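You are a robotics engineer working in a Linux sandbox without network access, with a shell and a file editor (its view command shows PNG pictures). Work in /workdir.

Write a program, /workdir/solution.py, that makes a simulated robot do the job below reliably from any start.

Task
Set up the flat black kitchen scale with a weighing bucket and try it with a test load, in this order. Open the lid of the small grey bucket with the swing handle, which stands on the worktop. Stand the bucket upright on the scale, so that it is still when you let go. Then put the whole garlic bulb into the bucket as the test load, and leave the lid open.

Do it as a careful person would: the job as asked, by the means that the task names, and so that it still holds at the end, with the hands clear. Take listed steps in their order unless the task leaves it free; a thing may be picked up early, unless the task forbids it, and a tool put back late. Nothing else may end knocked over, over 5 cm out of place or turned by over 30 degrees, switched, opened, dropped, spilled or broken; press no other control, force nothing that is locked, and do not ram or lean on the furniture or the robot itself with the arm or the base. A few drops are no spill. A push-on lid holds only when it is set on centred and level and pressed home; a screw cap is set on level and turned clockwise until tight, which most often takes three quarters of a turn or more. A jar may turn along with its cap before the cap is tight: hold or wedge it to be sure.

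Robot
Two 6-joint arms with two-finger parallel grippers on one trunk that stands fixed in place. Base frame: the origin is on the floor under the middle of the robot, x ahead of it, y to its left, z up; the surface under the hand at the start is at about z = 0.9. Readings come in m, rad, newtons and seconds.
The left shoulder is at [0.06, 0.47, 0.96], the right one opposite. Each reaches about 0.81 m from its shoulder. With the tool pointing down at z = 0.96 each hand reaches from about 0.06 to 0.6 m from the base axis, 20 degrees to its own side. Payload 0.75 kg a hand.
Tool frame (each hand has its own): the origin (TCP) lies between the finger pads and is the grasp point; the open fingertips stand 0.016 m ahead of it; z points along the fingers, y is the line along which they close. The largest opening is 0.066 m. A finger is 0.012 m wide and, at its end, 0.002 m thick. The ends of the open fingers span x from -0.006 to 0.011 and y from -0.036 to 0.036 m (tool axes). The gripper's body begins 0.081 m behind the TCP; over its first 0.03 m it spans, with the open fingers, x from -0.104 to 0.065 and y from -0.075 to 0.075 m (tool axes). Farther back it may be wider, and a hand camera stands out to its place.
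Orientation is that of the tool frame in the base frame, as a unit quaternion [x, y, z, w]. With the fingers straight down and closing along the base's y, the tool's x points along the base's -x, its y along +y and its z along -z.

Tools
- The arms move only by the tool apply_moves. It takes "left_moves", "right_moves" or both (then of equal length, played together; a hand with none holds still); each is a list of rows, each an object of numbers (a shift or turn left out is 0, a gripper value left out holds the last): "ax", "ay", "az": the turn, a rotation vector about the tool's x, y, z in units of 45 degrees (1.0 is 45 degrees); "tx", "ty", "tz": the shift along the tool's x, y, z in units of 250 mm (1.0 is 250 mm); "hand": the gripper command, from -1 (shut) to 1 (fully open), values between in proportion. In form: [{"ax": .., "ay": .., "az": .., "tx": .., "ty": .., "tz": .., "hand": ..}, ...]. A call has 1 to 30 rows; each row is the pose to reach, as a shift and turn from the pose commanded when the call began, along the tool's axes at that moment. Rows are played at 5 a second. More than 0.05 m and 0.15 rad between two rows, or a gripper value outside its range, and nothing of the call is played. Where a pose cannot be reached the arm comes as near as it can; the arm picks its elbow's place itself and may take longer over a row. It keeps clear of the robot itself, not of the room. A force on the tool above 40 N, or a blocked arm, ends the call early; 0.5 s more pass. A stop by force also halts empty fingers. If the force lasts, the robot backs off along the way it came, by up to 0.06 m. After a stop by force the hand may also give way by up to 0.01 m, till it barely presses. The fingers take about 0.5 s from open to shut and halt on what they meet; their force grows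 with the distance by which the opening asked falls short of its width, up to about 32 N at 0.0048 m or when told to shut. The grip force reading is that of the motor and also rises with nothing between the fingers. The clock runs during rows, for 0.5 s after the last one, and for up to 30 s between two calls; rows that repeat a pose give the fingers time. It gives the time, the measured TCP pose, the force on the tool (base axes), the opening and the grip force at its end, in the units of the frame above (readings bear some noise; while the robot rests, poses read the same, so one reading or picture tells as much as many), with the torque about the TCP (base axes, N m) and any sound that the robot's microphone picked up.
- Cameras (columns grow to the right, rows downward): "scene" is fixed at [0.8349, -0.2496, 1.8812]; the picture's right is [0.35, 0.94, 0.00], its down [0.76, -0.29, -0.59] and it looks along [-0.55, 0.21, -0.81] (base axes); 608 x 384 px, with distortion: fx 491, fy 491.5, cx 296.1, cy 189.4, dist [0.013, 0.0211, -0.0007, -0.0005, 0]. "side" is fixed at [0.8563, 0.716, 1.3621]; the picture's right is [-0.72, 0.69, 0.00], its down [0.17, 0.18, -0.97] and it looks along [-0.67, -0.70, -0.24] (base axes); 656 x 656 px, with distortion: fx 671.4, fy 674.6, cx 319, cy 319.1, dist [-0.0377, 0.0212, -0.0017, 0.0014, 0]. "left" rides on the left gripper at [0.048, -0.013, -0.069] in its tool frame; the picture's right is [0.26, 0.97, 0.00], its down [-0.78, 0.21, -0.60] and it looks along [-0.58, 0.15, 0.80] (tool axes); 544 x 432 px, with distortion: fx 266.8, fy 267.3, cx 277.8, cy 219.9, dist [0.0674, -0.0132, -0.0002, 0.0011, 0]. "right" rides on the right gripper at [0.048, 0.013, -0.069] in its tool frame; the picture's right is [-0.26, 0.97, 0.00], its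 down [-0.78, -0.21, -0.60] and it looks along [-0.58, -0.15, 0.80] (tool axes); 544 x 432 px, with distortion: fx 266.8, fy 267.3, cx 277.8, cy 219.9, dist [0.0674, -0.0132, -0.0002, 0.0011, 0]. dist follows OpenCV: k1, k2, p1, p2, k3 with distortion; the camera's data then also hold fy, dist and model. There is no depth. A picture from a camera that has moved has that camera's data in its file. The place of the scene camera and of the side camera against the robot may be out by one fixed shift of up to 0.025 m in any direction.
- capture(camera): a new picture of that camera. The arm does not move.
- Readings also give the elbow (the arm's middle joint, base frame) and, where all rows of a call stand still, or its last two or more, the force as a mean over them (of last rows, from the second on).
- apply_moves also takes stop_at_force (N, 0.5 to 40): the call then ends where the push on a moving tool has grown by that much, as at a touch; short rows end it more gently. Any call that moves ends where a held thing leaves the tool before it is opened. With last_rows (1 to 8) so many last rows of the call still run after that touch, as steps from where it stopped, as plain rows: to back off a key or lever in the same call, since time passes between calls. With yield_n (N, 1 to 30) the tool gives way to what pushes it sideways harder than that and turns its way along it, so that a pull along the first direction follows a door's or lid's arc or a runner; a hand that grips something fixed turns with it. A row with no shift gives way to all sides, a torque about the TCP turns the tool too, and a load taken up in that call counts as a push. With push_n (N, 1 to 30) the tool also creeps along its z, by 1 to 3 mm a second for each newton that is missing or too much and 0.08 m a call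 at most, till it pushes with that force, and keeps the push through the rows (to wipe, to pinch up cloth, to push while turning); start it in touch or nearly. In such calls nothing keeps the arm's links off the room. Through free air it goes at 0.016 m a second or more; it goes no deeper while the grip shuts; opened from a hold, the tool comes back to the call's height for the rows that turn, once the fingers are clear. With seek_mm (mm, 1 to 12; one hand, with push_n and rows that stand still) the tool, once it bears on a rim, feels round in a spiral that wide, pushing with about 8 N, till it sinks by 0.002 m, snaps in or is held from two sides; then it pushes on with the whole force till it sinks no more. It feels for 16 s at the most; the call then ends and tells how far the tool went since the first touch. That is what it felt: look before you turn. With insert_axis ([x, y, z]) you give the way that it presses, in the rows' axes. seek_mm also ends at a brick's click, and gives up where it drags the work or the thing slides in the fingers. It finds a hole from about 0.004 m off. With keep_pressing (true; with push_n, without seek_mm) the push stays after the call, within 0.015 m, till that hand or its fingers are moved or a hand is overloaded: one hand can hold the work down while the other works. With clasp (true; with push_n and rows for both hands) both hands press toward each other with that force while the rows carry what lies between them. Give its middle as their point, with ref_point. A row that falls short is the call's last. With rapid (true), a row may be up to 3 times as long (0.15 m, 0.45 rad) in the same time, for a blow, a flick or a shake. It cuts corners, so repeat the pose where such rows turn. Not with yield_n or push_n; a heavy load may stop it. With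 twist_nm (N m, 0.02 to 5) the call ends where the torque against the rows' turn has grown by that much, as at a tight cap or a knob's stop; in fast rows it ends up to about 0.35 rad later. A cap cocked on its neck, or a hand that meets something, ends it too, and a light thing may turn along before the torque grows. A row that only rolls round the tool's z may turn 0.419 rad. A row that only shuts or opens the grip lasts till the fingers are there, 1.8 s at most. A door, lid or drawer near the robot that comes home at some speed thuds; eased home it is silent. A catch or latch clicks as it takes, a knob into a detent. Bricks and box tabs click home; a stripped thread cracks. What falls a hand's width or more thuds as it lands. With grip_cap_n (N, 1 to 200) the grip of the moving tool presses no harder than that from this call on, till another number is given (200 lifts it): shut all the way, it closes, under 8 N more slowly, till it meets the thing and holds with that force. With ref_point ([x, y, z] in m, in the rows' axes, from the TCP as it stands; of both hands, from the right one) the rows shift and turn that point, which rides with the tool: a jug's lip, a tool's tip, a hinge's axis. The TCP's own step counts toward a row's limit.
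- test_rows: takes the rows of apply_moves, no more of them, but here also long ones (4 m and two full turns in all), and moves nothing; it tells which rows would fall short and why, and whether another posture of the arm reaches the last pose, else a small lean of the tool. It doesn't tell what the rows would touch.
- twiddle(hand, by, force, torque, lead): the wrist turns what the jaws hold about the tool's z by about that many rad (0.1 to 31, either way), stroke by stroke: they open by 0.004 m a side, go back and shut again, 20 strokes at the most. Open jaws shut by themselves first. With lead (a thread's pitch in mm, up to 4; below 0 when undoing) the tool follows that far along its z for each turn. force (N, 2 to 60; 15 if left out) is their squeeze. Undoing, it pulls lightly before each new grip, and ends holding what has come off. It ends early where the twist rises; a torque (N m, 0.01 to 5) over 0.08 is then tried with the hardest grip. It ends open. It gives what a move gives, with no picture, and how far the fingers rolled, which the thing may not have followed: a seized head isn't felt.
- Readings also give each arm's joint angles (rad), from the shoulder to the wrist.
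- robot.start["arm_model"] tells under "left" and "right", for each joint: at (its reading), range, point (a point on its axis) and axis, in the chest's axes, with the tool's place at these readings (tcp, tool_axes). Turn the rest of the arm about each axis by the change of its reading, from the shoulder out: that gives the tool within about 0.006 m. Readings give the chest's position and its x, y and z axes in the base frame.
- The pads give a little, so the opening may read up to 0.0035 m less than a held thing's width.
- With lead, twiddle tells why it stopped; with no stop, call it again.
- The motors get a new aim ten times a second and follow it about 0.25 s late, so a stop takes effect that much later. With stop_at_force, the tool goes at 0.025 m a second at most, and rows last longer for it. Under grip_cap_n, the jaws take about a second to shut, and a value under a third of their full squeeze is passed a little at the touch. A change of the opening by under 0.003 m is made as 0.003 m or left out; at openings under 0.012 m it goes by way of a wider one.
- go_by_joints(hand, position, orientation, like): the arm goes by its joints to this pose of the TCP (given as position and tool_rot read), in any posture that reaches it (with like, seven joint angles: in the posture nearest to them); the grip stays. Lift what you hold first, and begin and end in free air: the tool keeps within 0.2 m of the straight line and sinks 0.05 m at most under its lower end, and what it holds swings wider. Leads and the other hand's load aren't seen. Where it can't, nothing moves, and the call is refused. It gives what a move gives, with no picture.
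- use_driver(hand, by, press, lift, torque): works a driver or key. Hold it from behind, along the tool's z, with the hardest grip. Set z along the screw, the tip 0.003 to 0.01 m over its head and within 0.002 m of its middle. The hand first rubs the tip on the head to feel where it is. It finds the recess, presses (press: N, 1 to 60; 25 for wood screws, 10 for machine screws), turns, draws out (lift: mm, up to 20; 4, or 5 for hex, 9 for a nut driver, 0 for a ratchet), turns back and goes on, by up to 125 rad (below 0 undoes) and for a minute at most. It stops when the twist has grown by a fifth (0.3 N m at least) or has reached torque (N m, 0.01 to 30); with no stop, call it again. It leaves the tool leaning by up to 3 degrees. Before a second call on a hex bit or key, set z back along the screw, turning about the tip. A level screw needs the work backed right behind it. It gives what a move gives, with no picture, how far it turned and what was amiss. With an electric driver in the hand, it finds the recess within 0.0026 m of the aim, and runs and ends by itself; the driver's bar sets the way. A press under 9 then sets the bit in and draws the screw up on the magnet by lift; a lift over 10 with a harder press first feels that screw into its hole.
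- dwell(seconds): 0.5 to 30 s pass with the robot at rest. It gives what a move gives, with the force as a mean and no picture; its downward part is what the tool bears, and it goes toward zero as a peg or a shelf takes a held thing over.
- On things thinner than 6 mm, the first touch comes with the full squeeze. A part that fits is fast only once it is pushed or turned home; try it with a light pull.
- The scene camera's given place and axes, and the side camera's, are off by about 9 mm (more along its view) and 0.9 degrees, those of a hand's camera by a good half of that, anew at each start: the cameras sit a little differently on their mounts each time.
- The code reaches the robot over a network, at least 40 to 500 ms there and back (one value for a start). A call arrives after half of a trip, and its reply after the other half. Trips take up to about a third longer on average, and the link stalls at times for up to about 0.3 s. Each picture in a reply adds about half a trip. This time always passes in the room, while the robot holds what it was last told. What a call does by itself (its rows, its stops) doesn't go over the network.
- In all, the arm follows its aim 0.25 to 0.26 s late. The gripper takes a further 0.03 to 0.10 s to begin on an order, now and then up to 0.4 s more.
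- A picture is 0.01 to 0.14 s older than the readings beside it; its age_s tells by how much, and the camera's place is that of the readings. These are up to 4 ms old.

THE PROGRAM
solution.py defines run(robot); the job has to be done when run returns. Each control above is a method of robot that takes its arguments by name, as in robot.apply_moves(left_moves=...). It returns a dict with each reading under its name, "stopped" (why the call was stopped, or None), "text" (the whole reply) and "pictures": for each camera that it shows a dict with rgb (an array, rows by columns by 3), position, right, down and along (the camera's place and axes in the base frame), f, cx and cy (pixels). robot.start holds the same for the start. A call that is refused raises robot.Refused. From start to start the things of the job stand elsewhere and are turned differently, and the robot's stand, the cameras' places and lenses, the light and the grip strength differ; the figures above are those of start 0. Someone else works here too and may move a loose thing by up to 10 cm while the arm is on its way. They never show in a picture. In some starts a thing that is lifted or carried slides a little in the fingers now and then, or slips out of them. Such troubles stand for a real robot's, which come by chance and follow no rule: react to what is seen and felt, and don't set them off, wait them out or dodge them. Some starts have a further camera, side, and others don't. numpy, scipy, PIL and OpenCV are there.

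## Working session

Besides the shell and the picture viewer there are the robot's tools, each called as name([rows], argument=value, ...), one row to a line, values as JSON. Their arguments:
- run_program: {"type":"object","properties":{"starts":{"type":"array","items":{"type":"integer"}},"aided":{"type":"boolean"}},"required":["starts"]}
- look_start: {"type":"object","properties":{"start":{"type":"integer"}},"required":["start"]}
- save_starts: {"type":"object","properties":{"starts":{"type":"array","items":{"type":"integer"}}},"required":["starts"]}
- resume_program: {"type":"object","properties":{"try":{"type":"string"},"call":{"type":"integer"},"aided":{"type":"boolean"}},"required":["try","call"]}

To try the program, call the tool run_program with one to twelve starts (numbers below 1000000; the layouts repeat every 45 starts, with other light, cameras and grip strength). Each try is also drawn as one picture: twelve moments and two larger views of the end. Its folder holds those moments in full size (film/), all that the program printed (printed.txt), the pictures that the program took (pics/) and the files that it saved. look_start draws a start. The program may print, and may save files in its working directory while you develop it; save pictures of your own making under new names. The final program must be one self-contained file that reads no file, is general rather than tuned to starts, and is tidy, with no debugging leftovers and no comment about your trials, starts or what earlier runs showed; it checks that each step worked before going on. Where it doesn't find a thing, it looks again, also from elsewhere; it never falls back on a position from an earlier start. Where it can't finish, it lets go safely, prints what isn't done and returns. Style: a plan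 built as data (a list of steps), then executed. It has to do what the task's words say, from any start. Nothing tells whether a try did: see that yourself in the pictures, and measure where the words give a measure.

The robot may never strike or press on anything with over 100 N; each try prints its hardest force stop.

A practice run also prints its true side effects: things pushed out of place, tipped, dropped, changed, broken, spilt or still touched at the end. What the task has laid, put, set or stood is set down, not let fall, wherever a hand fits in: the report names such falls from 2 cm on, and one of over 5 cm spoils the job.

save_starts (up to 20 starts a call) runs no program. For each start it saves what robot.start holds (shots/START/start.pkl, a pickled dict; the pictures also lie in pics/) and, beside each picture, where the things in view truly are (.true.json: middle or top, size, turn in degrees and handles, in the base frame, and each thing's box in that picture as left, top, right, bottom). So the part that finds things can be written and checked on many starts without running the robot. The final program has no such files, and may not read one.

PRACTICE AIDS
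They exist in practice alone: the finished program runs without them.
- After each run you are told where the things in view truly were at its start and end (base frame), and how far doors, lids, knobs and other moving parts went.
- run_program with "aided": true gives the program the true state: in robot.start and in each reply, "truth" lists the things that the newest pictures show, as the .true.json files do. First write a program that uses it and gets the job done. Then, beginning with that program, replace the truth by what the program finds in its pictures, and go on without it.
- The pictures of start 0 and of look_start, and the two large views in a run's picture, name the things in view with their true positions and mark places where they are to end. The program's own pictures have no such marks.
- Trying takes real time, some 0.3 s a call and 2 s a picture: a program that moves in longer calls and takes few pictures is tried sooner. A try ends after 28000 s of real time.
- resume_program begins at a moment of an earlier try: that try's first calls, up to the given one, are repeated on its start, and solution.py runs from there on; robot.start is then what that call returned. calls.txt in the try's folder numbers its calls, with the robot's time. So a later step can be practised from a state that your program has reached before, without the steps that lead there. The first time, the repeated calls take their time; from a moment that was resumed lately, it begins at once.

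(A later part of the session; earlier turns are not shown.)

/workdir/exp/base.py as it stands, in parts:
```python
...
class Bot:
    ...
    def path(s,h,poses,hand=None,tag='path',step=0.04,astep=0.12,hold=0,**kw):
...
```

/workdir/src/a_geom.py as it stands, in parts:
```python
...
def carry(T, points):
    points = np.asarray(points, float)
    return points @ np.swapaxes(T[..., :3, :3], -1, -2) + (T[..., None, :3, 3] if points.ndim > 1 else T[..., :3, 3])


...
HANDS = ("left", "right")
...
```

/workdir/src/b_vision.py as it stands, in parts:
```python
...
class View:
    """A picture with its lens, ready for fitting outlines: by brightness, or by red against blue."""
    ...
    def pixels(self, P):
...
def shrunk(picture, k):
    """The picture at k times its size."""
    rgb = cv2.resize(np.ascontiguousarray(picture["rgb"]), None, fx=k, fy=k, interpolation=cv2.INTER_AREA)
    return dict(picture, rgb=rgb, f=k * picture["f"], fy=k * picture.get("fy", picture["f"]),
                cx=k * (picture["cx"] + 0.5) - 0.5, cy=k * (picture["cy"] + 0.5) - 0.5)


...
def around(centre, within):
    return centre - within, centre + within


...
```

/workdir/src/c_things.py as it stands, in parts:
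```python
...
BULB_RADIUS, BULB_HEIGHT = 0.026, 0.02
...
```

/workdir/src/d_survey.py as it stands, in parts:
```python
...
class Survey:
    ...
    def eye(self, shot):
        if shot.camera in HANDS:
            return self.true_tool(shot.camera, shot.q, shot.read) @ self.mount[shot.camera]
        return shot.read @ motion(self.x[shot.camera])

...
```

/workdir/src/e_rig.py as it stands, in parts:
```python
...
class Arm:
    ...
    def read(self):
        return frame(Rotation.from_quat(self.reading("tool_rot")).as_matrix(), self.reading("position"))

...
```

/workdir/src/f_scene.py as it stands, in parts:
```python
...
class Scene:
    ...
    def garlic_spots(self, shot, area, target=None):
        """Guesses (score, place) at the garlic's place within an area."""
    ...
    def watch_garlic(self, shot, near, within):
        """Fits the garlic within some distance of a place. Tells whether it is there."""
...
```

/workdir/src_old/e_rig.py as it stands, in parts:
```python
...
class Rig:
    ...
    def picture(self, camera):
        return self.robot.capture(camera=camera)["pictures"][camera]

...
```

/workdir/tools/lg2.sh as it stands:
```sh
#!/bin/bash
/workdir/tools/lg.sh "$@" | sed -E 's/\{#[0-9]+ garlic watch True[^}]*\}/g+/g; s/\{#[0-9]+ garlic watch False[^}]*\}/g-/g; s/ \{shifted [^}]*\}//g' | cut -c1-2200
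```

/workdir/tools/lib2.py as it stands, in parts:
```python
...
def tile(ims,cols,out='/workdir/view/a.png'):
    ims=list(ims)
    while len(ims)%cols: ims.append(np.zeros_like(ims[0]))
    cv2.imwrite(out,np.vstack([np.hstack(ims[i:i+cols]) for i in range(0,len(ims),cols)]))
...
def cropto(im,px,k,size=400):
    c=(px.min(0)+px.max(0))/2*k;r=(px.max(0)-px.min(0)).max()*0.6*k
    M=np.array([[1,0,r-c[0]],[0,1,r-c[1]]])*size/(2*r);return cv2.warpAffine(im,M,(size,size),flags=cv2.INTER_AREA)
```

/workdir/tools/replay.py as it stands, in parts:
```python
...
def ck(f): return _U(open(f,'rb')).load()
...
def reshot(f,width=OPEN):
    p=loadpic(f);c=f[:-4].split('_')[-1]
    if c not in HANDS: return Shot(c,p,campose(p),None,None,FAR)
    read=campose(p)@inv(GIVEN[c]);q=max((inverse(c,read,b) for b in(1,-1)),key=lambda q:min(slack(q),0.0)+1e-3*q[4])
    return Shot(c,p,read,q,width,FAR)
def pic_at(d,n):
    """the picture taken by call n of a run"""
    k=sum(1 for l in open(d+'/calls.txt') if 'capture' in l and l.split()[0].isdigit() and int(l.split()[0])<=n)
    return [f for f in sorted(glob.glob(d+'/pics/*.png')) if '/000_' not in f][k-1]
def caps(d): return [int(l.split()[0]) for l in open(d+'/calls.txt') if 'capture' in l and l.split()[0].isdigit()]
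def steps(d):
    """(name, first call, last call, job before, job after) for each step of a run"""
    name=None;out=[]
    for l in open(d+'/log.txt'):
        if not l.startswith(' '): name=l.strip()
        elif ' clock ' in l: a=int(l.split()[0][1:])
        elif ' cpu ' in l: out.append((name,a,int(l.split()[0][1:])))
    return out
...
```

run_program(starts=[1,2,3,4,44,76], aided=true)

```text
start 1: the program ran to its end; ended at 672 s after 326 calls; force stops 0; side effects: none; picture: runs/037_start1/film.png
truly, at the start (base frame, m): food waste caddy lid middle [0.509, -0.068, 1.065], turned to -0.0 degrees (shut 0.0, open 108.0); food waste caddy middle [0.509, -0.069, 0.979], turned -180.0 degrees; kitchen scale pan top [0.662, 0.205, 0.918], turned -90.0 degrees; garlic bulb middle [0.695, 0.434, 0.926], turned -95.0 degrees; dish brush middle [0.528, -0.45, 0.92], turned -90.0 degrees; food waste caddy handle middle [0.509, -0.144, 1.025], turned to -94.0 degrees (shut -94.0, open 94.0); tea towel middle [0.526, -0.75, 0.903], its own corners [[0.412, -0.917, 0.901], [0.417, -0.915, 0.903], [0.416, -0.908, 0.904], [0.416, -0.904, 0.906]], 27% lying open
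truly, at the end (base frame, m): food waste caddy lid middle [0.666, 0.304, 1.144], turned to 108.0 degrees (shut 0.0, open 108.0); food waste caddy middle [0.666, 0.206, 0.997], turned 0.0 degrees; garlic bulb middle [0.695, 0.434, 0.926], turned -95.0 degrees; dish brush middle [0.528, -0.45, 0.92], turned -90.0 degrees; tea towel middle [0.526, -0.75, 0.903], its own corners [[0.412, -0.917, 0.901], [0.417, -0.915, 0.903], [0.416, -0.908, 0.904], [0.416, -0.904, 0.906]], 27% lying open
truly, parts that move: food waste caddy lid turns from 0 (shut) to 108 (open) degrees: -0 at the start, -0 to 108 on the way, 108 at the end; food waste caddy handle turns from -94 (shut) to 94 (open) degrees: -94 at the start, -94 to 94 on the way, 94 at the end; kitchen scale tare button slides from 0 (shut) to 2 (open) mm: -0 at the start, -0 to -0 on the way, -0 at the end; top kitchen unit drawer slides from 0 (shut) to 643 (open) mm: 0 at the start, 0 to 0 on the way, 0 at the end; tap spout turns from 0 (shut) to 60 (open) degrees: 0 at the start, 0 to 0 on the way, 0 at the end; kettle switch turns from 0 (shut) to 14 (open) degrees: 0 at the start, 0 to 0 on the way, 0 at the end; kettle lid turns from 0 (shut) to 82 (open) degrees: -0 at the start, -0 to -0 on the way, -0 at the end; tap lever turns from 0 (shut) to 40 (open) degrees: 0 at the start, 0 to 0 on the way, 0 at the end
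layout 1 [('shortlift', 11)]
END calls 326 pics 124 clock 672 cpu 175

start 2: the program ran to its end; ended at 345 s after 176 calls; force stops 0; side effects: none; picture: runs/037_start2/film.png
truly, at the start (base frame, m): food waste caddy lid middle [0.539, -0.187, 1.065], turned to -0.0 degrees (shut 0.0, open 108.0); food waste caddy middle [0.539, -0.186, 0.979], turned -18.0 degrees; kitchen scale pan top [0.512, 0.055, 0.918], turned -90.0 degrees; garlic bulb middle [0.397, 0.193, 0.926], turned 136.0 degrees; dish brush middle [0.378, -0.6, 0.92], turned -90.0 degrees; green bean middle [0.556, -0.482, 0.929], turned 22.0 degrees; green bean middle [0.536, -0.507, 0.908], turned 88.0 degrees; green bean middle [0.547, -0.513, 0.908], turned -92.0 degrees; green bean middle [0.561, -0.523, 0.924], turned -152.0 degrees; green bean middle [0.579, -0.499, 0.933], turned 24.0 degrees; baby corn middle [0.57, -0.378, 0.925], turned 19.0 degrees; baby corn middle [0.541, -0.361, 0.911], turned -85.0 degrees; green bean middle [0.565, -0.507, 0.915], turned 126.0 degrees; green bean middle [0.56, -0.504, 0.908], turned 97.0 degrees; baby corn middle [0.578, -0.394, 0.922], turned 12.0 degrees; green bean middle [0.573, -0.543, 0.921], turned 16.0 degrees
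truly, at the end (base frame, m): food waste caddy lid middle [0.513, 0.151, 1.144], turned to 108.0 degrees (shut 0.0, open 108.0); food waste caddy middle [0.513, 0.054, 0.997], turned 0.0 degrees; kitchen scale pan top [0.512, 0.055, 0.918], turned -90.0 degrees; garlic bulb middle [0.535, 0.055, 0.948], turned 141.0 degrees; dish brush middle [0.378, -0.6, 0.92], turned -90.0 degrees; green bean middle [0.556, -0.482, 0.929], turned 22.0 degrees; green bean middle [0.536, -0.507, 0.908], turned 88.0 degrees; green bean middle [0.547, -0.513, 0.908], turned -92.0 degrees; green bean middle [0.561, -0.523, 0.924], turned -152.0 degrees; green bean middle [0.579, -0.499, 0.933], turned 24.0 degrees; baby corn middle [0.57, -0.378, 0.925], turned 19.0 degrees; baby corn middle [0.541, -0.361, 0.911], turned -85.0 degrees; green bean middle [0.565, -0.507, 0.915], turned 126.0 degrees; green bean middle [0.56, -0.504, 0.908], turned 97.0 degrees; baby corn middle [0.578, -0.394, 0.922], turned 12.0 degrees; green bean middle [0.573, -0.543, 0.921], turned 16.0 degrees
truly, parts that move: food waste caddy lid turns from 0 (shut) to 108 (open) degrees: -0 at the start, -0 to 108 on the way, 108 at the end; food waste caddy handle turns from -94 (shut) to 94 (open) degrees: -94 at the start, -94 to 94 on the way, 94 at the end; kitchen scale tare button slides from 0 (shut) to 2 (open) mm: -0 at the start, -0 to -0 on the way, -0 at the end; top kitchen unit drawer slides from 0 (shut) to 643 (open) mm: 0 at the start, 0 to 0 on the way, 0 at the end; kettle lid turns from 0 (shut) to 82 (open) degrees: -0 at the start, -0 to -0 on the way, -0 at the end; kettle switch turns from 0 (shut) to 14 (open) degrees: 0 at the start, 0 to 0 on the way, 0 at the end
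layout 2 [('shortlift', 9)]
END calls 176 pics 62 clock 345 cpu 81

start 3: the program ran to its end; ended at 366 s after 178 calls; force stops 0; side effects: none; picture: runs/037_start3/film.png
truly, at the start (base frame, m): food waste caddy lid middle [0.44, -0.166, 1.065], turned to -0.0 degrees (shut 0.0, open 108.0); food waste caddy middle [0.441, -0.165, 0.979], turned -29.0 degrees; kitchen scale pan top [0.562, 0.105, 0.918], turned -90.0 degrees; garlic bulb middle [0.622, 0.325, 0.926], turned 159.0 degrees; dish brush middle [0.428, -0.55, 0.92], turned -90.0 degrees; green bean middle [0.586, -0.457, 0.908], turned 88.0 degrees; green bean middle [0.606, -0.432, 0.929], turned 22.0 degrees; green bean middle [0.597, -0.463, 0.908], turned -92.0 degrees; green bean middle [0.611, -0.473, 0.924], turned -152.0 degrees; green bean middle [0.629, -0.449, 0.933], turned 24.0 degrees; green bean middle [0.623, -0.493, 0.921], turned 16.0 degrees; green bean middle [0.623, -0.501, 0.92], turned 18.0 degrees; green bean middle [0.61, -0.454, 0.908], turned 97.0 degrees; green bean middle [0.615, -0.457, 0.915], turned 126.0 degrees; green bean middle [0.63, -0.482, 0.93], turned -139.0 degrees; green bean middle [0.631, -0.483, 0.922], turned 12.0 degrees
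truly, at the end (base frame, m): food waste caddy lid middle [0.565, 0.202, 1.144], turned to 108.0 degrees (shut 0.0, open 108.0); food waste caddy middle [0.565, 0.105, 0.997], turned 0.0 degrees; kitchen scale pan top [0.562, 0.105, 0.918], turned -90.0 degrees; garlic bulb middle [0.581, 0.101, 0.948], turned 161.0 degrees; dish brush middle [0.428, -0.55, 0.92], turned -90.0 degrees; green bean middle [0.586, -0.457, 0.908], turned 88.0 degrees; green bean middle [0.606, -0.432, 0.929], turned 22.0 degrees; green bean middle [0.597, -0.463, 0.908], turned -92.0 degrees; green bean middle [0.611, -0.473, 0.924], turned -152.0 degrees; green bean middle [0.629, -0.449, 0.933], turned 24.0 degrees; green bean middle [0.623, -0.493, 0.921], turned 16.0 degrees; green bean middle [0.623, -0.501, 0.92], turned 18.0 degrees; green bean middle [0.61, -0.454, 0.908], turned 97.0 degrees; green bean middle [0.615, -0.457, 0.915], turned 126.0 degrees; green bean middle [0.63, -0.482, 0.93], turned -139.0 degrees; green bean middle [0.631, -0.483, 0.922], turned 12.0 degrees
truly, parts that move: food waste caddy lid turns from 0 (shut) to 108 (open) degrees: -0 at the start, -0 to 108 on the way, 108 at the end; food waste caddy handle turns from -94 (shut) to 94 (open) degrees: -94 at the start, -94 to 94 on the way, 94 at the end; kitchen scale tare button slides from 0 (shut) to 2 (open) mm: -0 at the start, -0 to -0 on the way, -0 at the end; top kitchen unit drawer slides from 0 (shut) to 643 (open) mm: 0 at the start, 0 to 0 on the way, 0 at the end; kettle switch turns from 0 (shut) to 14 (open) degrees: 0 at the start, 0 to 0 on the way, 0 at the end
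layout 3 [('shortlift', 7)]
END calls 178 pics 62 clock 366 cpu 82

start 4: the program ran to its end; ended at 425 s after 206 calls; force stops 0; side effects: none; picture: runs/037_start4/film.png
truly, at the start (base frame, m): food waste caddy lid middle [0.602, -0.179, 1.065], turned to -0.0 degrees (shut 0.0, open 108.0); food waste caddy middle [0.602, -0.18, 0.979], turned 174.0 degrees; kitchen scale pan top [0.512, 0.055, 0.918], turned -90.0 degrees; garlic bulb middle [0.316, 0.274, 0.926], turned 38.0 degrees; dish brush middle [0.378, -0.6, 0.92], turned -90.0 degrees; green bean middle [0.556, -0.482, 0.929], turned 22.0 degrees; green bean middle [0.536, -0.507, 0.908], turned 88.0 degrees; green bean middle [0.547, -0.513, 0.908], turned -92.0 degrees; green bean middle [0.561, -0.523, 0.924], turned -152.0 degrees; green bean middle [0.579, -0.499, 0.933], turned 24.0 degrees; baby corn middle [0.57, -0.378, 0.925], turned 19.0 degrees; green bean middle [0.565, -0.507, 0.915], turned 126.0 degrees; green bean middle [0.56, -0.504, 0.908], turned 97.0 degrees; baby corn middle [0.541, -0.361, 0.911], turned -85.0 degrees; green bean middle [0.573, -0.543, 0.921], turned 16.0 degrees; green bean middle [0.58, -0.532, 0.93], turned -139.0 degrees
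truly, at the end (base frame, m): food waste caddy lid middle [0.541, -0.039, 1.144], turned to 108.0 degrees (shut 0.0, open 108.0); food waste caddy middle [0.516, 0.055, 0.997], turned -165.0 degrees; kitchen scale pan top [0.512, 0.055, 0.918], turned -90.0 degrees; garlic bulb middle [0.473, 0.051, 0.942], turned -138.0 degrees; dish brush middle [0.378, -0.6, 0.92], turned -90.0 degrees; green bean middle [0.556, -0.482, 0.929], turned 22.0 degrees; green bean middle [0.536, -0.507, 0.908], turned 88.0 degrees; green bean middle [0.547, -0.513, 0.908], turned -92.0 degrees; green bean middle [0.561, -0.523, 0.924], turned -152.0 degrees; green bean middle [0.579, -0.499, 0.933], turned 24.0 degrees; baby corn middle [0.57, -0.378, 0.925], turned 19.0 degrees; green bean middle [0.565, -0.507, 0.915], turned 126.0 degrees; baby corn middle [0.541, -0.361, 0.911], turned -85.0 degrees; green bean middle [0.56, -0.504, 0.908], turned 97.0 degrees; green bean middle [0.573, -0.543, 0.921], turned 16.0 degrees; baby corn middle [0.578, -0.394, 0.922], turned 12.0 degrees
truly, parts that move: food waste caddy lid turns from 0 (shut) to 108 (open) degrees: -0 at the start, -0 to 108 on the way, 108 at the end; food waste caddy handle turns from -94 (shut) to 94 (open) degrees: -94 at the start, -94 to 94 on the way, 94 at the end; kitchen scale tare button slides from 0 (shut) to 2 (open) mm: -0 at the start, -0 to -0 on the way, -0 at the end; kettle switch turns from 0 (shut) to 14 (open) degrees: 0 at the start, 0 to 0 on the way, 0 at the end; top kitchen unit drawer slides from 0 (shut) to 643 (open) mm: 0 at the start, 0 to 0 on the way, 0 at the end; kettle lid turns from 0 (shut) to 82 (open) degrees: -0 at the start, -0 to -0 on the way, -0 at the end
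layout 4 [('shortlift', 12)]
END calls 206 pics 66 clock 425 cpu 88

start 44: the program ran to its end; ended at 510 s after 245 calls; force stops 0; side effects: none; picture: runs/037_start44/film.png
truly, at the start (base frame, m): food waste caddy lid middle [0.471, -0.098, 1.065], turned to -0.0 degrees (shut 0.0, open 108.0); food waste caddy middle [0.471, -0.099, 0.979], turned -167.0 degrees; kitchen scale pan top [0.612, 0.155, 0.918], turned -90.0 degrees; garlic bulb middle [0.584, 0.4, 0.926], turned -118.0 degrees; dish brush middle [0.478, -0.5, 0.92], turned -90.0 degrees; food waste caddy handle middle [0.487, -0.172, 1.025], turned to -94.0 degrees (shut -94.0, open 94.0); green bean middle [0.636, -0.407, 0.908], turned 88.0 degrees; green bean middle [0.656, -0.382, 0.929], turned 22.0 degrees; green bean middle [0.647, -0.413, 0.908], turned -92.0 degrees; green bean middle [0.661, -0.423, 0.924], turned -152.0 degrees; green bean middle [0.673, -0.451, 0.92], turned 18.0 degrees; green bean middle [0.673, -0.443, 0.921], turned 16.0 degrees; green bean middle [0.66, -0.404, 0.908], turned 97.0 degrees; green bean middle [0.665, -0.407, 0.915], turned 126.0 degrees; green bean middle [0.679, -0.399, 0.933], turned 24.0 degrees; green bean middle [0.68, -0.432, 0.93], turned -139.0 degrees
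truly, at the end (base frame, m): food waste caddy lid middle [0.61, 0.25, 1.144], turned to 108.0 degrees (shut 0.0, open 108.0); food waste caddy middle [0.609, 0.153, 0.997], turned 0.0 degrees; kitchen scale pan top [0.612, 0.155, 0.918], turned -90.0 degrees; garlic bulb middle [0.583, 0.176, 0.943], turned -155.0 degrees; dish brush middle [0.478, -0.5, 0.92], turned -90.0 degrees; green bean middle [0.636, -0.407, 0.908], turned 88.0 degrees; green bean middle [0.656, -0.382, 0.929], turned 22.0 degrees; green bean middle [0.647, -0.413, 0.908], turned -92.0 degrees; green bean middle [0.661, -0.423, 0.924], turned -152.0 degrees; green bean middle [0.673, -0.451, 0.92], turned 18.0 degrees; green bean middle [0.673, -0.443, 0.921], turned 16.0 degrees; green bean middle [0.66, -0.404, 0.908], turned 97.0 degrees; green bean middle [0.665, -0.407, 0.915], turned 126.0 degrees; green bean middle [0.679, -0.399, 0.933], turned 24.0 degrees; green bean middle [0.68, -0.432, 0.93], turned -139.0 degrees
truly, parts that move: food waste caddy lid turns from 0 (shut) to 108 (open) degrees: -0 at the start, -0 to 108 on the way, 108 at the end; food waste caddy handle turns from -94 (shut) to 94 (open) degrees: -94 at the start, -94 to 94 on the way, 94 at the end; kitchen scale tare button slides from 0 (shut) to 2 (open) mm: -0 at the start, -0 to -0 on the way, -0 at the end; top kitchen unit drawer slides from 0 (shut) to 643 (open) mm: 0 at the start, 0 to 0 on the way, 0 at the end; kettle lid turns from 0 (shut) to 82 (open) degrees: -0 at the start, -0 to -0 on the way, -0 at the end; kettle switch turns from 0 (shut) to 14 (open) degrees: 0 at the start, 0 to 0 on the way, 0 at the end; tap lever turns from 0 (shut) to 40 (open) degrees: 0 at the start, 0 to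 0 on the way, 0 at the end
layout 23 []
END calls 245 pics 75 clock 510 cpu 100

start 76: the program ran to its end; ended at 346 s after 166 calls; force stops 0; side effects: none; picture: runs/037_start76/film.png
truly, at the start (base frame, m): food waste caddy lid middle [0.55, -0.168, 1.065], turned to -0.0 degrees (shut 0.0, open 108.0); food waste caddy middle [0.55, -0.167, 0.979], turned -7.0 degrees; kitchen scale pan top [0.662, 0.105, 0.918], turned -90.0 degrees; garlic bulb middle [0.452, 0.264, 0.926], turned -4.0 degrees; dish brush middle [0.528, -0.55, 0.92], turned -90.0 degrees
truly, at the end (base frame, m): food waste caddy lid middle [0.691, 0.2, 1.144], turned to 108.0 degrees (shut 0.0, open 108.0); food waste caddy middle [0.665, 0.105, 0.997], turned -15.0 degrees; kitchen scale pan top [0.662, 0.105, 0.918], turned -90.0 degrees; garlic bulb middle [0.643, 0.104, 0.939], turned -71.0 degrees; dish brush middle [0.528, -0.55, 0.92], turned -90.0 degrees
truly, parts that move: food waste caddy lid turns from 0 (shut) to 108 (open) degrees: -0 at the start, -0 to 108 on the way, 108 at the end; food waste caddy handle turns from -94 (shut) to 94 (open) degrees: -94 at the start, -94 to 94 on the way, 94 at the end; kitchen scale tare button slides from 0 (shut) to 2 (open) mm: -0 at the start, -0 to -0 on the way, -0 at the end; top kitchen unit drawer slides from 0 (shut) to 643 (open) mm: 0 at the start, 0 to 0 on the way, 0 at the end; kettle switch turns from 0 (shut) to 14 (open) degrees: 0 at the start, 0 to 0 on the way, 0 at the end; kettle lid turns from 0 (shut) to 82 (open) degrees: -0 at the start, -0 to -0 on the way, -0 at the end
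layout 31 []
END calls 166 pics 57 clock 346 cpu 80
```

```bash
cd /workdir && tools/lg2.sh runs/037_start{1,2,3,4,44,76}; echo; grep -v '^   #.*hold' runs/037_start1/log.txt | tail -n 90 | cut -c1-170
```

```text
== 037_start1; FIND#2 F24; DRAG1#40 r-#8(-.17) F24; DRAG1#59; SWING#59 r+#16(.32) F23; PRY#70 l+#9(.33) F24; LIFT#87 r-#19(-.06) {INJECT ('shortlift', 11)} F23; LIFT#104 r-#19(-.08) F33; DRAG1#122 l+#51(-.02) F22; LIFT#136 r+#20(.08) F30; LIFT#151 r+#20(-.06) F33; DRAG2#163 l-#29(-.33) F22; CARRY#183 l+#10(.14) F26; GARLIC#218 F21 {the garlic is not where it was}; FIND#227 F6; FINDG#231 F15; GARLIC#235 F23 {the garlic is not where it was}; FIND#242 F5; FINDG#246 F18; GARLIC#250 F20 {the garlic is not where it was}; FIND#257 F7; FINDG#261 F19; GARLIC#265 F24 {the garlic is not where it was}; FIND#272 F21; FINDG#276 F19; GARLIC#280 F25 {the garlic is not where it was}; FIND#287 F24; FINDG#291 F6; GARLIC#295 F22 {the garlic is not where it was}; FIND#302 F13; FINDG#306 F19; GARLIC#310 F21 {the garlic is not where it was}; FIND#317 F17; FINDG#321 F17; Not done, or not seen to be done: put the garlic into the bucket; check the result and clear the hands
== 037_start2; FIND#2 F24; SWING#40 r+#79(.32) F22; PRY#54 r+#9(.33) F17; LIFT#71 r+#11(.35) {INJECT ('shortlift', 9)} F20; LIFT#85 r+#11(.35) F26; DRAG2#97 r+#26(-.17) F16; CARRY#111 l+#10(.19) F29; GARLIC#149 F18; CHECK#168 {#170 peek 0.84} F20
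== 037_start3; FIND#2 F22; SWING#41 r+#91(.31) F16; PRY#54 r+#9(.33) F15; LIFT#69 r+#13(.32) {INJECT ('shortlift', 7)} F15; LIFT#80 r+#13(.32) F19; DRAG2#92 r+#49(-.11) F18; CARRY#105 l+#10(.12) F25; GARLIC#145 F29; CHECK#167 {#171 peek 0.87} F24
== 037_start4; FIND#2 F24; DRAG1#42 r-#2(.02) F18; SWING#61 r-#16(.31) F19; PRY#78 r+#8(.33) F16; LIFT#98 r+#12(.32) {INJECT ('shortlift', 12)} F19; LIFT#110 r+#12(.31) F21; DRAG2#122 r-#9(-.16) F19; CARRY#141 r+#11(.24) F27; GARLIC#179 F24; CHECK#199 {#201 peek 0.71} F16
== 037_start44; FIND#2 F23; DRAG1#41 r-#2(.11) F19; SWING#60 r+#16(.32) F17; PRY#70 r+#9(.33) F15; LIFT#90 r-#11(.32) F23; DRAG2#106 l-#22(-.12) F20; CARRY#125 l-#10(.22) <#148 .73/296 dz-34 z18/18 w6.5> <#154 .70/372 dz-9 z4/4 w6.5> <#156 .72/362 dz-12 z6/5 w6.8> <#161 .70/364 dz-10 z5/4 w7.1> F26 {the lid has slid in the fingers}; FIND#165 F16; CARRY#172 l-#10(.22) F25; GARLIC#209 F24; CHECK#236 {#239 peek 0.76} F21
== 037_start76; FIND#2 F25; SWING#40 r+#79(.32) F20; PRY#54 r+#9(.33) F17; LIFT#71 r+#9(.32) F29; DRAG2#85 r+#49(-.96) F19; DRAG2#98; CARRY#98 l-#12(-.11) F28; GARLIC#138 F29; CHECK#158 {#161 peek 0.84} F30

   #231 est 0.670 0.206 0.919 tab -89 lid 108 handle -94 | TRUE 0.666 0.206 0.918 tab -90 tilt 0 lid 108.0 handle 94.0 cpu 10 pics 73
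find the garlic
   #231 clock 505
   #235 garlic watch True [0.698 0.433 0.92 ]
   #235 est 0.670 0.206 0.919 tab -89 lid 108 handle -94 | TRUE 0.666 0.206 0.918 tab -90 tilt 0 lid 108.0 handle 94.0 cpu 1 pics 76
put the garlic into the bucket
   #235 clock 513
   #237 garlic watch True [0.698 0.432 0.92 ]
   #240 garlic watch False [0.698 0.432 0.92 ]
   #240 est 0.670 0.206 0.919 tab -89 lid 108 handle -94 | TRUE 0.666 0.206 0.918 tab -90 tilt 0 lid 108.0 handle 94.0 cpu 0 pics 78
  the garlic is not where it was
find the things
   #242 clock 522
   #246 watch bucket left OK 0.63/261/0 0.69/371/0 0.60/260/0 0.69/371/0 moved 0.9
   #246 est 0.670 0.205 0.919 tab -89 lid 108 handle -94 | TRUE 0.666 0.206 0.918 tab -90 tilt 0 lid 108.0 handle 94.0 cpu 10 pics 81
find the garlic
   #246 clock 530
   #250 garlic watch True [0.698 0.432 0.92 ]
   #250 est 0.670 0.205 0.919 tab -89 lid 108 handle -94 | TRUE 0.666 0.206 0.918 tab -90 tilt 0 lid 108.0 handle 94.0 cpu 1 pics 84
put the garlic into the bucket
   #250 clock 539
   #252 garlic watch True [0.698 0.432 0.92 ]
   #255 garlic watch False [0.698 0.432 0.92 ]
   #255 est 0.670 0.205 0.919 tab -89 lid 108 handle -94 | TRUE 0.666 0.206 0.918 tab -90 tilt 0 lid 108.0 handle 94.0 cpu 0 pics 86
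  the garlic is not where it was
find the things
   #257 clock 547
   #261 watch bucket left OK 0.60/243/0 0.70/360/0 0.65/241/0 0.70/360/0 moved 1.3
   #261 est 0.669 0.205 0.919 tab -89 lid 108 handle -94 | TRUE 0.666 0.206 0.918 tab -90 tilt 0 lid 108.0 handle 94.0 cpu 10 pics 89
find the garlic
   #261 clock 555
   #265 garlic watch True [0.698 0.432 0.92 ]
   #265 est 0.669 0.205 0.919 tab -89 lid 108 handle -94 | TRUE 0.666 0.206 0.918 tab -90 tilt 0 lid 108.0 handle 94.0 cpu 1 pics 92
put the garlic into the bucket
   #265 clock 564
   #267 garlic watch True [0.697 0.432 0.92 ]
   #270 garlic watch False [0.697 0.432 0.92 ]
   #270 est 0.669 0.205 0.919 tab -89 lid 108 handle -94 | TRUE 0.666 0.206 0.918 tab -90 tilt 0 lid 108.0 handle 94.0 cpu 0 pics 94
  the garlic is not where it was
find the things
   #272 clock 572
   #276 watch bucket left OK 0.56/245/0 0.67/372/0 0.62/245/0 0.67/372/0 moved 1.1
   #276 est 0.669 0.205 0.919 tab -89 lid 108 handle -94 | TRUE 0.666 0.206 0.918 tab -90 tilt 0 lid 108.0 handle 94.0 cpu 10 pics 97
find the garlic
   #276 clock 581
   #280 garlic watch True [0.699 0.431 0.92 ]
   #280 est 0.669 0.205 0.919 tab -89 lid 108 handle -94 | TRUE 0.666 0.206 0.918 tab -90 tilt 0 lid 108.0 handle 94.0 cpu 1 pics 100
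put the garlic into the bucket
   #280 clock 591
   #282 garlic watch True [0.698 0.432 0.92 ]
   #285 garlic watch False [0.698 0.432 0.92 ]
   #285 est 0.669 0.205 0.919 tab -89 lid 108 handle -94 | TRUE 0.666 0.206 0.918 tab -90 tilt 0 lid 108.0 handle 94.0 cpu 0 pics 102
  the garlic is not where it was
find the things
   #287 clock 600
   #291 watch bucket left OK 0.55/221/0 0.69/294/0 0.58/220/0 0.69/294/0 moved 2.2
   #291 est 0.669 0.206 0.920 tab -89 lid 108 handle -94 | TRUE 0.666 0.206 0.918 tab -90 tilt 0 lid 108.0 handle 94.0 cpu 10 pics 105
find the garlic
   #291 clock 608
   #295 garlic watch True [0.698 0.432 0.92 ]
   #295 est 0.669 0.206 0.920 tab -89 lid 108 handle -94 | TRUE 0.666 0.206 0.918 tab -90 tilt 0 lid 108.0 handle 94.0 cpu 1 pics 108
put the garlic into the bucket
   #295 clock 617
   #297 garlic watch True [0.698 0.432 0.92 ]
   #300 garlic watch False [0.698 0.432 0.92 ]
   #300 est 0.669 0.206 0.920 tab -89 lid 108 handle -94 | TRUE 0.666 0.206 0.918 tab -90 tilt 0 lid 108.0 handle 94.0 cpu 0 pics 110
  the garlic is not where it was
find the things
   #302 clock 624
   #306 watch bucket left OK 0.51/258/0 0.70/360/0 0.52/262/0 0.70/360/0 moved 2.9
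   #306 est 0.669 0.205 0.919 tab -89 lid 108 handle -94 | TRUE 0.666 0.206 0.918 tab -90 tilt 0 lid 108.0 handle 94.0 cpu 10 pics 113
find the garlic
   #306 clock 632
   #310 garlic watch True [0.698 0.432 0.92 ]
   #310 est 0.669 0.205 0.919 tab -89 lid 108 handle -94 | TRUE 0.666 0.206 0.918 tab -90 tilt 0 lid 108.0 handle 94.0 cpu 1 pics 116
put the garlic into the bucket
   #310 clock 642
   #312 garlic watch True [0.697 0.432 0.92 ]
   #315 garlic watch False [0.697 0.432 0.92 ]
   #315 est 0.669 0.205 0.919 tab -89 lid 108 handle -94 | TRUE 0.666 0.206 0.918 tab -90 tilt 0 lid 108.0 handle 94.0 cpu 0 pics 118
  the garlic is not where it was
find the things
   #317 clock 650
   #321 watch bucket left OK 0.54/243/0 0.70/373/0 0.61/244/0 0.70/373/0 moved 1.0
   #321 est 0.669 0.205 0.919 tab -89 lid 108 handle -94 | TRUE 0.666 0.206 0.918 tab -90 tilt 0 lid 108.0 handle 94.0 cpu 10 pics 121
find the garlic
   #321 clock 659
   #325 garlic watch True [0.699 0.432 0.92 ]
   #325 est 0.669 0.205 0.919 tab -89 lid 108 handle -94 | TRUE 0.666 0.206 0.918 tab -90 tilt 0 lid 108.0 handle 94.0 cpu 1 pics 124
Not done, or not seen to be done: put the garlic into the bucket; check the result and clear the hands
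```

View /workdir/runs/037_start1/film.png

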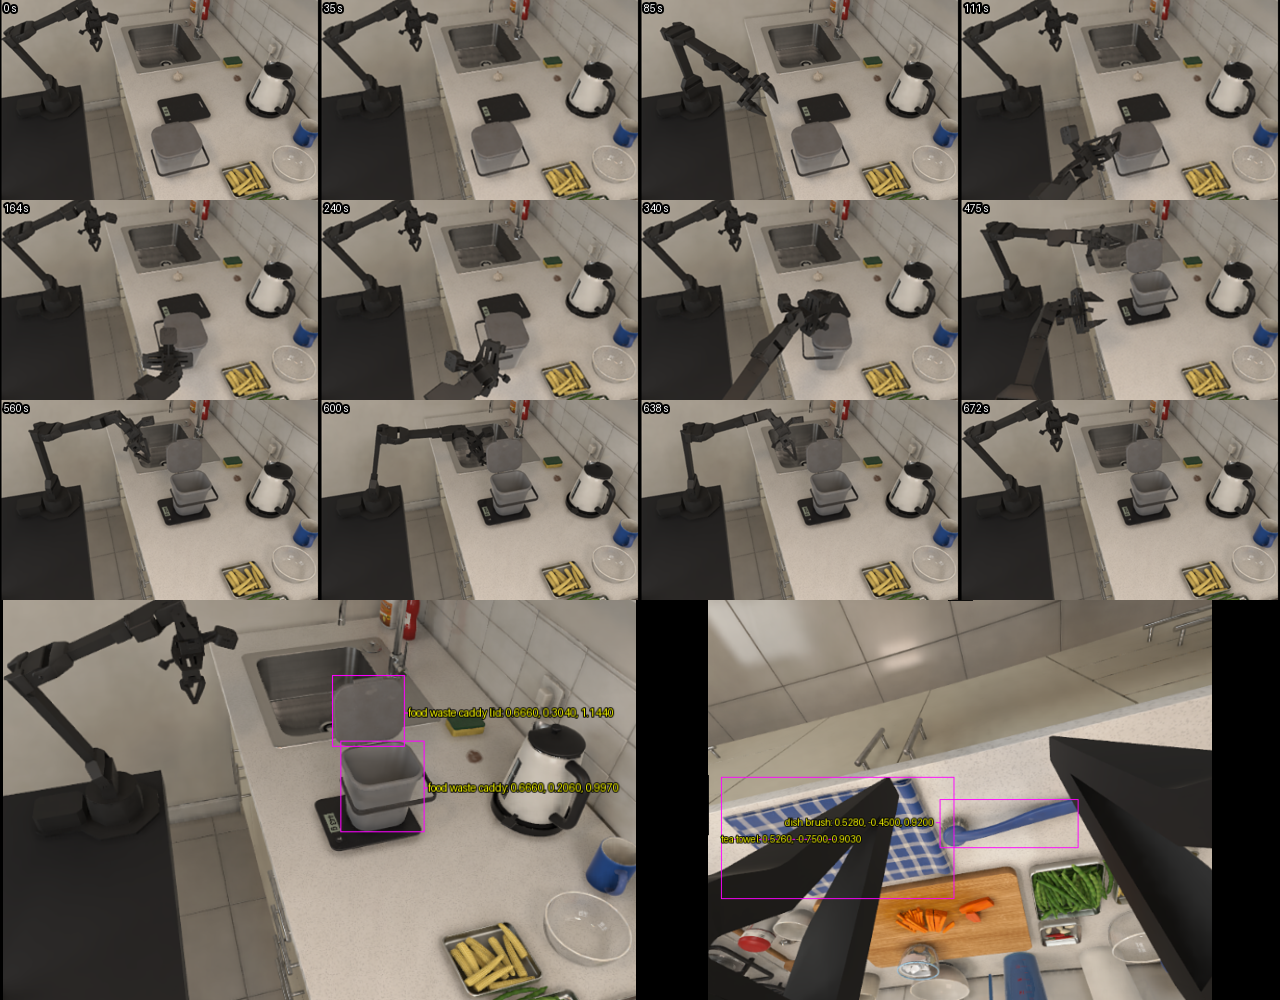

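```bash
cd /workdir && ls runs/037_start1/pics | tail -n 30 | tr '\n' ' '; grep -n 'garlic watch' runs/037_start1/log.txt | head -8; sed -n 215,242p runs/037_start1/calls.txt | cut -c1-120; cat tools/v.py
```

```text
334_left.json 334_left.png 337_scene.json 337_scene.png 338_side.json 338_side.png 340_left.json 340_left.png 341_scene.json 341_scene.png 342_side.json 342_side.png 344_left.json 344_left.png 346_left.json 346_left.png 349_left.json 349_left.png 352_scene.json 352_scene.png 353_side.json 353_side.png 355_left.json 355_left.png 356_scene.json 356_scene.png 357_side.json 357_side.png 359_left.json 359_left.png 24:   #40 garlic watch True [0.701 0.433 0.92 ]
101:   #222 garlic watch True [0.697 0.432 0.92 ]
102:   #225 garlic watch False [0.697 0.432 0.92 ]
111:   #235 garlic watch True [0.698 0.433 0.92 ]
115:   #237 garlic watch True [0.698 0.432 0.92 ]
116:   #240 garlic watch False [0.698 0.432 0.92 ]
125:   #250 garlic watch True [0.698 0.432 0.92 ]
129:   #252 garlic watch True [0.698 0.432 0.92 ]
215 471.1 s apply_moves
216 472.9 s apply_moves
217 475.2 s apply_moves
218 475.3 s capture
219 482.6 s apply_moves
220 489.3 s apply_moves
221 490.7 s apply_moves
222 490.8 s capture
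223 492.2 s apply_moves
224 493.0 s apply_moves
225 493.1 s capture
226 494.4 s apply_moves
227 496.6 s apply_moves
228 496.7 s capture
229 496.9 s capture
230 505.2 s apply_moves
231 505.3 s capture
232 509.7 s capture
233 509.9 s capture
234 513.3 s apply_moves
235 513.4 s capture
236 515.6 s apply_moves
237 515.7 s capture
238 517.2 s apply_moves
239 518.0 s apply_moves
240 518.1 s capture
241 519.4 s apply_moves
242 521.6 s apply_moves
exec(open('/workdir/tools/lib2.py').read())
fs=sys.argv[2:]
ims=[]
for f in fs:
    im=cv2.imread(f);im=cv2.resize(im,(544,432));cv2.putText(im,'/'.join(f.split('/')[-3::2]),(4,16),0,0.5,(0,0,255),1);ims.append(im)
tile(ims,int(sys.argv[1]))
```

```bash
cd /workdir && python3 tools/v.py 3 runs/037_start1/pics/{344,346,349}_left.png; cat tools/lib2.py; ls tools
```

```text
import json,glob,sys,pickle,time,os
for _f in sorted(glob.glob('/workdir/src/[a-h]_*.py')): exec(compile(open(_f).read(),_f,'exec'))
np.set_printoptions(precision=4,suppress=True,linewidth=170)
def shot(s):
    d=pickle.load(open(f'/workdir/shots/{s}/start.pkl','rb'));T={}
    for f in glob.glob(f'/workdir/shots/{s}/pics/*.true.json'):
        for t in json.load(open(f))['things']: T.setdefault(t['name'],t)
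    return d,T
def loadpic(f):
    p=json.load(open(f[:-4]+'.json'));p['rgb']=cv2.imread(f)[:,:,::-1].copy();return p
def tile(ims,cols,out='/workdir/view/a.png'):
    ims=list(ims)
    while len(ims)%cols: ims.append(np.zeros_like(ims[0]))
    cv2.imwrite(out,np.vstack([np.hstack(ims[i:i+cols]) for i in range(0,len(ims),cols)]))
def draw(view,T,sh,k=1,im=None,col=(0,255,0),gap=3):
    if im is None: im=cv2.resize(view.rgb[:,:,::-1],None,fx=k,fy=k,interpolation=cv2.INTER_CUBIC)
    px=view.pixels(carry(T,sh.points(sh.outline(view,T,gap=gap))));px=px[view.usable(px)]
    for p in px: cv2.circle(im,tuple(np.round((p+0.5)*k-0.5).astype(int)),1 if k>1 else 0,col,-1)
    return im,px
def cropto(im,px,k,size=400):
    c=(px.min(0)+px.max(0))/2*k;r=(px.max(0)-px.min(0)).max()*0.6*k
    M=np.array([[1,0,r-c[0]],[0,1,r-c[1]]])*size/(2*r);return cv2.warpAffine(im,M,(size,size),flags=cv2.INTER_AREA)
bench.py
bundle.py
cal_caddy.py
cal_fing.py
cal_scale.py
cal_scale2.py
crop.py
ed.py
errmodel.py
errmodel2.py
fitall.py
lag.py
lay.py
lg.sh
lg2.sh
lib.py
lib2.py
mkbench.py
mock.py
mont.py
plan.sh
replay.py
showfix.py
sub.py
summ.py
t_find.py
t_garlic.py
t_plan.py
t_state.py
t_state2.py
t_state3.py
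t_survey.py
t_sweep.py
v.py
zoomtab.py
```

View /workdir/view/a.png

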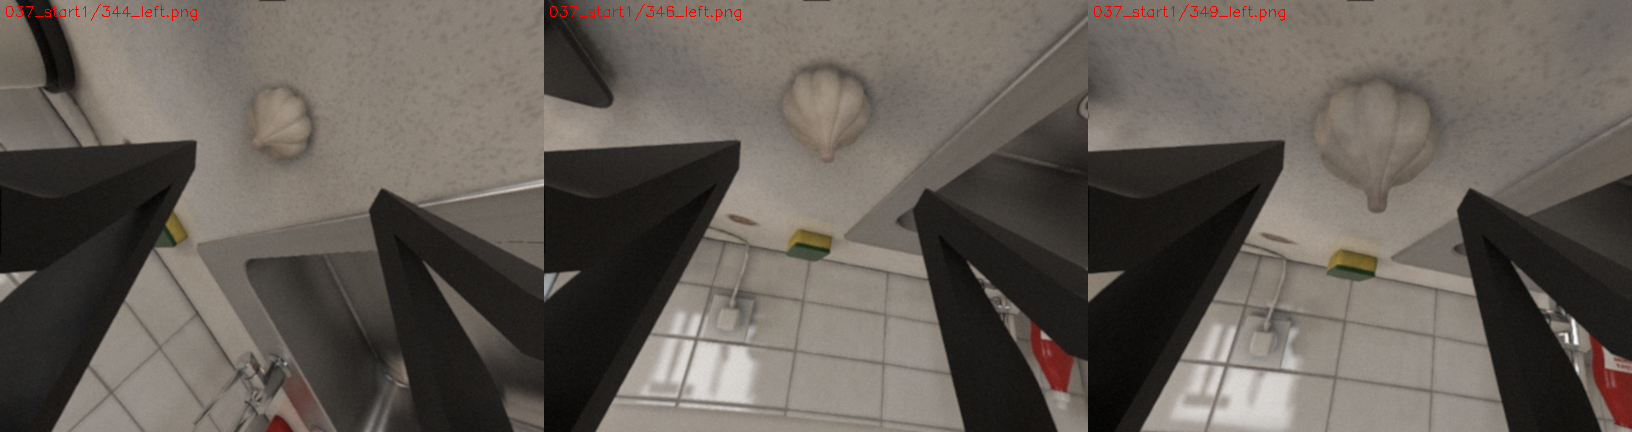

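```bash
cd /workdir && cat tools/t_garlic.py; cat tools/replay.py; ls runs/037_start1/*.pkl | tr '\n' ' '; ls runs | wc -l; grep -l 'garlic is not where' runs/*/log.txt runs/*/printed.txt 2>/dev/null
```

```text
exec(open('/workdir/tools/replay.py').read())
def cases(dirs):
    for d in dirs:
        cks=sorted(glob.glob(d+'/ck*.pkl'));_,T0,_=ck(cks[0])
        jobs=[ck(c) for c in cks];n,T,job=jobs[-1]
        T0=jobs[1][1];g=np.array(T0['garlic bulb']['centre'])-[0,0,0.006]
        job.scene.bucket.key=None
        for f in sorted(glob.glob(d+'/pics/*_left.png')+glob.glob(d+'/pics/*_right.png')):
            s=reshot(f);P=carry(inv(job.rig.survey.eye(s)),g);v=View(s.picture);px=v.pixels(P)
            if 0.1<P[2] and norm(P)<0.4 and 30<px[0]<510 and 30<px[1]<400:
                vv=job.scene.view(s)
                if vv.usable(px): yield f,s,job.scene,g,P,px
if __name__=='__main__':
    rng=np.random.default_rng(0);ims=[]
    for f,s,scene,g,P,px in cases(sys.argv[1:]):
        ok=scene.watch_garlic(s,g+np.r_[rng.normal(size=2)*0.01,0],0.04);e=(scene.garlic-g)*1000 if ok else None
        v=View(s.picture);im=v.rgb[:,:,::-1].copy()
        if ok: im,_=draw(v,inv(scene.survey.eye(s))@shift(*scene.garlic),GARLIC,1,im)
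        r=v.focal[0]*0.04/P[2];im=cropto(im,np.array([px-r,px+r]),1,130)
        cv2.putText(im,'%s %s'%(f.split('/')[1][9:],f.split('/')[-1][:5]),(2,10),0,0.35,(0,0,255),1)
        cv2.putText(im,'%.2f %s'%(norm(P),'%.0f %.0f'%tuple(e[:2]) if ok else 'NO'),(2,125),0,0.4,(0,0,255),1);ims.append(im)
    print(len(ims));tile(ims,12)
exec(open('/workdir/tools/lib2.py').read())
class _U(pickle.Unpickler):
    def persistent_load(s,k): return None if k in('NOPIC','SPY') else globals()[k]
def ck(f): return _U(open(f,'rb')).load()
def campose(p): return frame(Rotation.from_matrix(np.column_stack([p['right'],p['down'],p['along']])).as_matrix(),p['position'])
_d=shot(0)[0]
GIVEN={h:inv(frame(Rotation.from_quat(_d[h+'_tool_rot']).as_matrix(),_d[h+'_position']))@campose(_d['pictures'][h]) for h in HANDS}
FAR=np.array([[0,0,-9,0.01]])
def reshot(f,width=OPEN):
    p=loadpic(f);c=f[:-4].split('_')[-1]
    if c not in HANDS: return Shot(c,p,campose(p),None,None,FAR)
    read=campose(p)@inv(GIVEN[c]);q=max((inverse(c,read,b) for b in(1,-1)),key=lambda q:min(slack(q),0.0)+1e-3*q[4])
    return Shot(c,p,read,q,width,FAR)
def pic_at(d,n):
    """the picture taken by call n of a run"""
    k=sum(1 for l in open(d+'/calls.txt') if 'capture' in l and l.split()[0].isdigit() and int(l.split()[0])<=n)
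    return [f for f in sorted(glob.glob(d+'/pics/*.png')) if '/000_' not in f][k-1]
def caps(d): return [int(l.split()[0]) for l in open(d+'/calls.txt') if 'capture' in l and l.split()[0].isdigit()]
def steps(d):
    """(name, first call, last call, job before, job after) for each step of a run"""
    name=None;out=[]
    for l in open(d+'/log.txt'):
        if not l.startswith(' '): name=l.strip()
        elif ' clock ' in l: a=int(l.split()[0][1:])
        elif ' cpu ' in l: out.append((name,a,int(l.split()[0][1:])))
    return out
def moves(d):
    M=[]
    with open(d+'/moves.pkl','rb') as f:
        try:
            while True: M.append(pickle.load(f))
        except EOFError: return M
runs/037_start1/ck002.pkl runs/037_start1/ck040.pkl runs/037_start1/ck059.pkl runs/037_start1/ck070.pkl runs/037_start1/ck087.pkl runs/037_start1/ck104.pkl runs/037_start1/ck122.pkl runs/037_start1/ck136.pkl runs/037_start1/ck151.pkl runs/037_start1/ck163.pkl runs/037_start1/ck183.pkl runs/037_start1/ck218.pkl runs/037_start1/ck227.pkl runs/037_start1/ck231.pkl runs/037_start1/ck235.pkl runs/037_start1/ck242.pkl runs/037_start1/ck246.pkl runs/037_start1/ck250.pkl runs/037_start1/ck257.pkl runs/037_start1/ck261.pkl runs/037_start1/ck265.pkl runs/037_start1/ck272.pkl runs/037_start1/ck276.pkl runs/037_start1/ck280.pkl runs/037_start1/ck287.pkl runs/037_start1/ck291.pkl runs/037_start1/ck295.pkl runs/037_start1/ck302.pkl runs/037_start1/ck306.pkl runs/037_start1/ck310.pkl runs/037_start1/ck317.pkl runs/037_start1/ck321.pkl runs/037_start1/moves.pkl 115
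runs/021_start0/log.txt
runs/021_start16/log.txt
runs/021_start2/log.txt
runs/032_start67/log.txt
runs/037_start1/log.txt
```

```bash
cd /workdir && cat > tools/t_near.py <<'EOF'
exec(open('/workdir/tools/replay.py').read())
def collect():
    out=[]
    for d in sorted(glob.glob('/workdir/runs/0[23]*')):
        if not os.path.exists(d+'/log.txt') or not os.path.exists(d+'/calls.txt'): continue
        try: st=[s for s in steps(d) if s[0]=='put the garlic into the bucket']
        except Exception as e: continue
        for name,a,b in st[:2]:
            try: n,T,job=ck(d+'/ck%03d.pkl'%a)
            except Exception as e: print(d,'ck',e);continue
            if 'garlic bulb' in T: g=np.array(T['garlic bulb']['centre'])-[0,0,0.006]
            else: g=job.scene.garlic
            cs=[c for c in caps(d) if a<c<=b][:2]
            for k,c in enumerate(cs):
                try: f=pic_at(d,c)
                except IndexError: continue
                if f.split('_')[-1][:-4] not in HANDS: continue
                s=reshot(f);P=carry(inv(job.rig.survey.eye(s)),g)
                if norm(P)<0.25 and P[2]>0.06: out.append((f,k,s,job.scene,g,'garlic bulb' in T))
    return out
if __name__=='__main__':
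    C=collect();print(len(C));ims=[]
    for f,k,s,scene,g,true in C:
        scene.bucket.key=None
        into=inv(scene.survey.eye(s));size=s.picture['f']*BULB_RADIUS/norm(carry(into,g))
        sh=s._replace(picture=shrunk(s.picture,min(1,13/size)))
        sp=scene.garlic_spots(sh,around(g[:2],0.04),g)
        ok=scene.watch_garlic(s,g,0.04)
        print(f.split('/')[3],k,'%.2f'%(sp[0][0] if sp else 0),ok,np.round((scene.garlic-g)[:2]*1000) if ok else '',true)
EOF
python3 tools/t_near.py > /tmp/near.txt; head -3 /tmp/near.txt; sort -k3 -n /tmp/near.txt | head -40; wc -l /tmp/near.txt
```

```text
113
021_start0 0 0.61 True [ 2. -2.] True
021_start0 1 0.51 True [ 3. -2.] True
031_start65 1 0.00 False  True
037_start1 1 0.00 False  True
037_start1 1 0.00 False  True
113
032_start68 1 0.15 True [ 2. -2.] True
033_start70 0 0.16 True [-54.   3.] True
034_start79 1 0.17 True [-1.  3.] True
037_start3 1 0.17 True [ 0. -1.] True
033_start67 1 0.20 True [0. 3.] True
034_start115 0 0.21 True [-13.   8.] True
027_start53 1 0.23 True [3. 1.] True
034_start78 1 0.23 True [10. -0.] True
032_start72 0 0.24 True [-1.  5.] True
032_start72 1 0.24 True [-1.  5.] True
021_start9 1 0.25 True [-11.  11.] True
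031_start64 0 0.25 True [ 1. -4.] True
032_start68 0 0.25 True [ 3. -3.] True
021_start2 0 0.27 True [2. 1.] True
026_start16 1 0.27 True [1. 1.] True
032_start71 0 0.27 True [ 7. -2.] True
034_start116 0 0.27 True [6. 2.] True
034_start78 0 0.27 True [10.  0.] True
037_start2 0 0.27 True [1. 1.] True
031_start60 0 0.30 True [2. 1.] True
033_start67 1 0.30 True [-0.  3.] True
034_start116 1 0.30 True [7. 2.] True
037_start2 1 0.30 True [1. 2.] True
027_start47 1 0.31 True [1. 1.] True
031_start65 0 0.31 True [ 7. -4.] True
034_start109 1 0.31 True [ 0. -4.] True
034_start77 1 0.31 True [-7. -2.] True
031_start61 0 0.32 True [1. 1.] True
026_start26 1 0.33 True [7. 0.] True
027_start57 1 0.33 True [-2. -2.] True
032_start74 0 0.33 True [-1.  1.] True
037_start3 0 0.33 True [ 0. -1.] True
027_start55 1 0.34 True [ 6. -2.] True
031_start57 0 0.34 True [-0. -3.] True
031_start61 1 0.34 True [1. 2.] True
032_start70 0 0.34 True [-8.  7.] True
114 /tmp/near.txt
```

```bash
cd /workdir && cat > /tmp/t2.py <<'EOF'
__name__='x'
exec(open('/workdir/tools/t_near.py').read())
C=collect()
want=[('031_start65',1),('037_start1',1),('032_start68',1),('034_start79',1),('037_start3',1),('033_start67',1),('034_start115',0),('027_start53',1)]
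rows=[[],[],[]]
for w in want:
    f,k,s,scene,g,true=next(c for c in C if c[0].split('/')[3]==w[0] and c[1]==w[1])
    into=inv(scene.survey.eye(s));P=carry(into,g);v=View(s.picture);px=v.pixels(P);r=v.focal[0]*0.045/P[2]
    box=np.array([px-r,px+r])
    im=cropto(v.rgb[:,:,::-1].copy(),box,1,200);cv2.putText(im,w[0],(2,12),0,0.4,(0,0,255),1);rows[0].append(im)
    w_=cv2.GaussianBlur(View(s.picture,True).tone,(0,0),2);c=cropto(w_,box,1,200);m=np.median(c)
    rows[1].append(cv2.cvtColor(np.clip(128+(c-m)*1200,0,255).astype(np.uint8),cv2.COLOR_GRAY2BGR))
    c=cropto(v.soft,box,1,200);m=np.median(c)
    rows[2].append(cv2.cvtColor(np.clip(128+(c-m)*400,0,255).astype(np.uint8),cv2.COLOR_GRAY2BGR))
tile(sum(rows,[]),8)
EOF
python3 /tmp/t2.py
```

```text
(no output)
```

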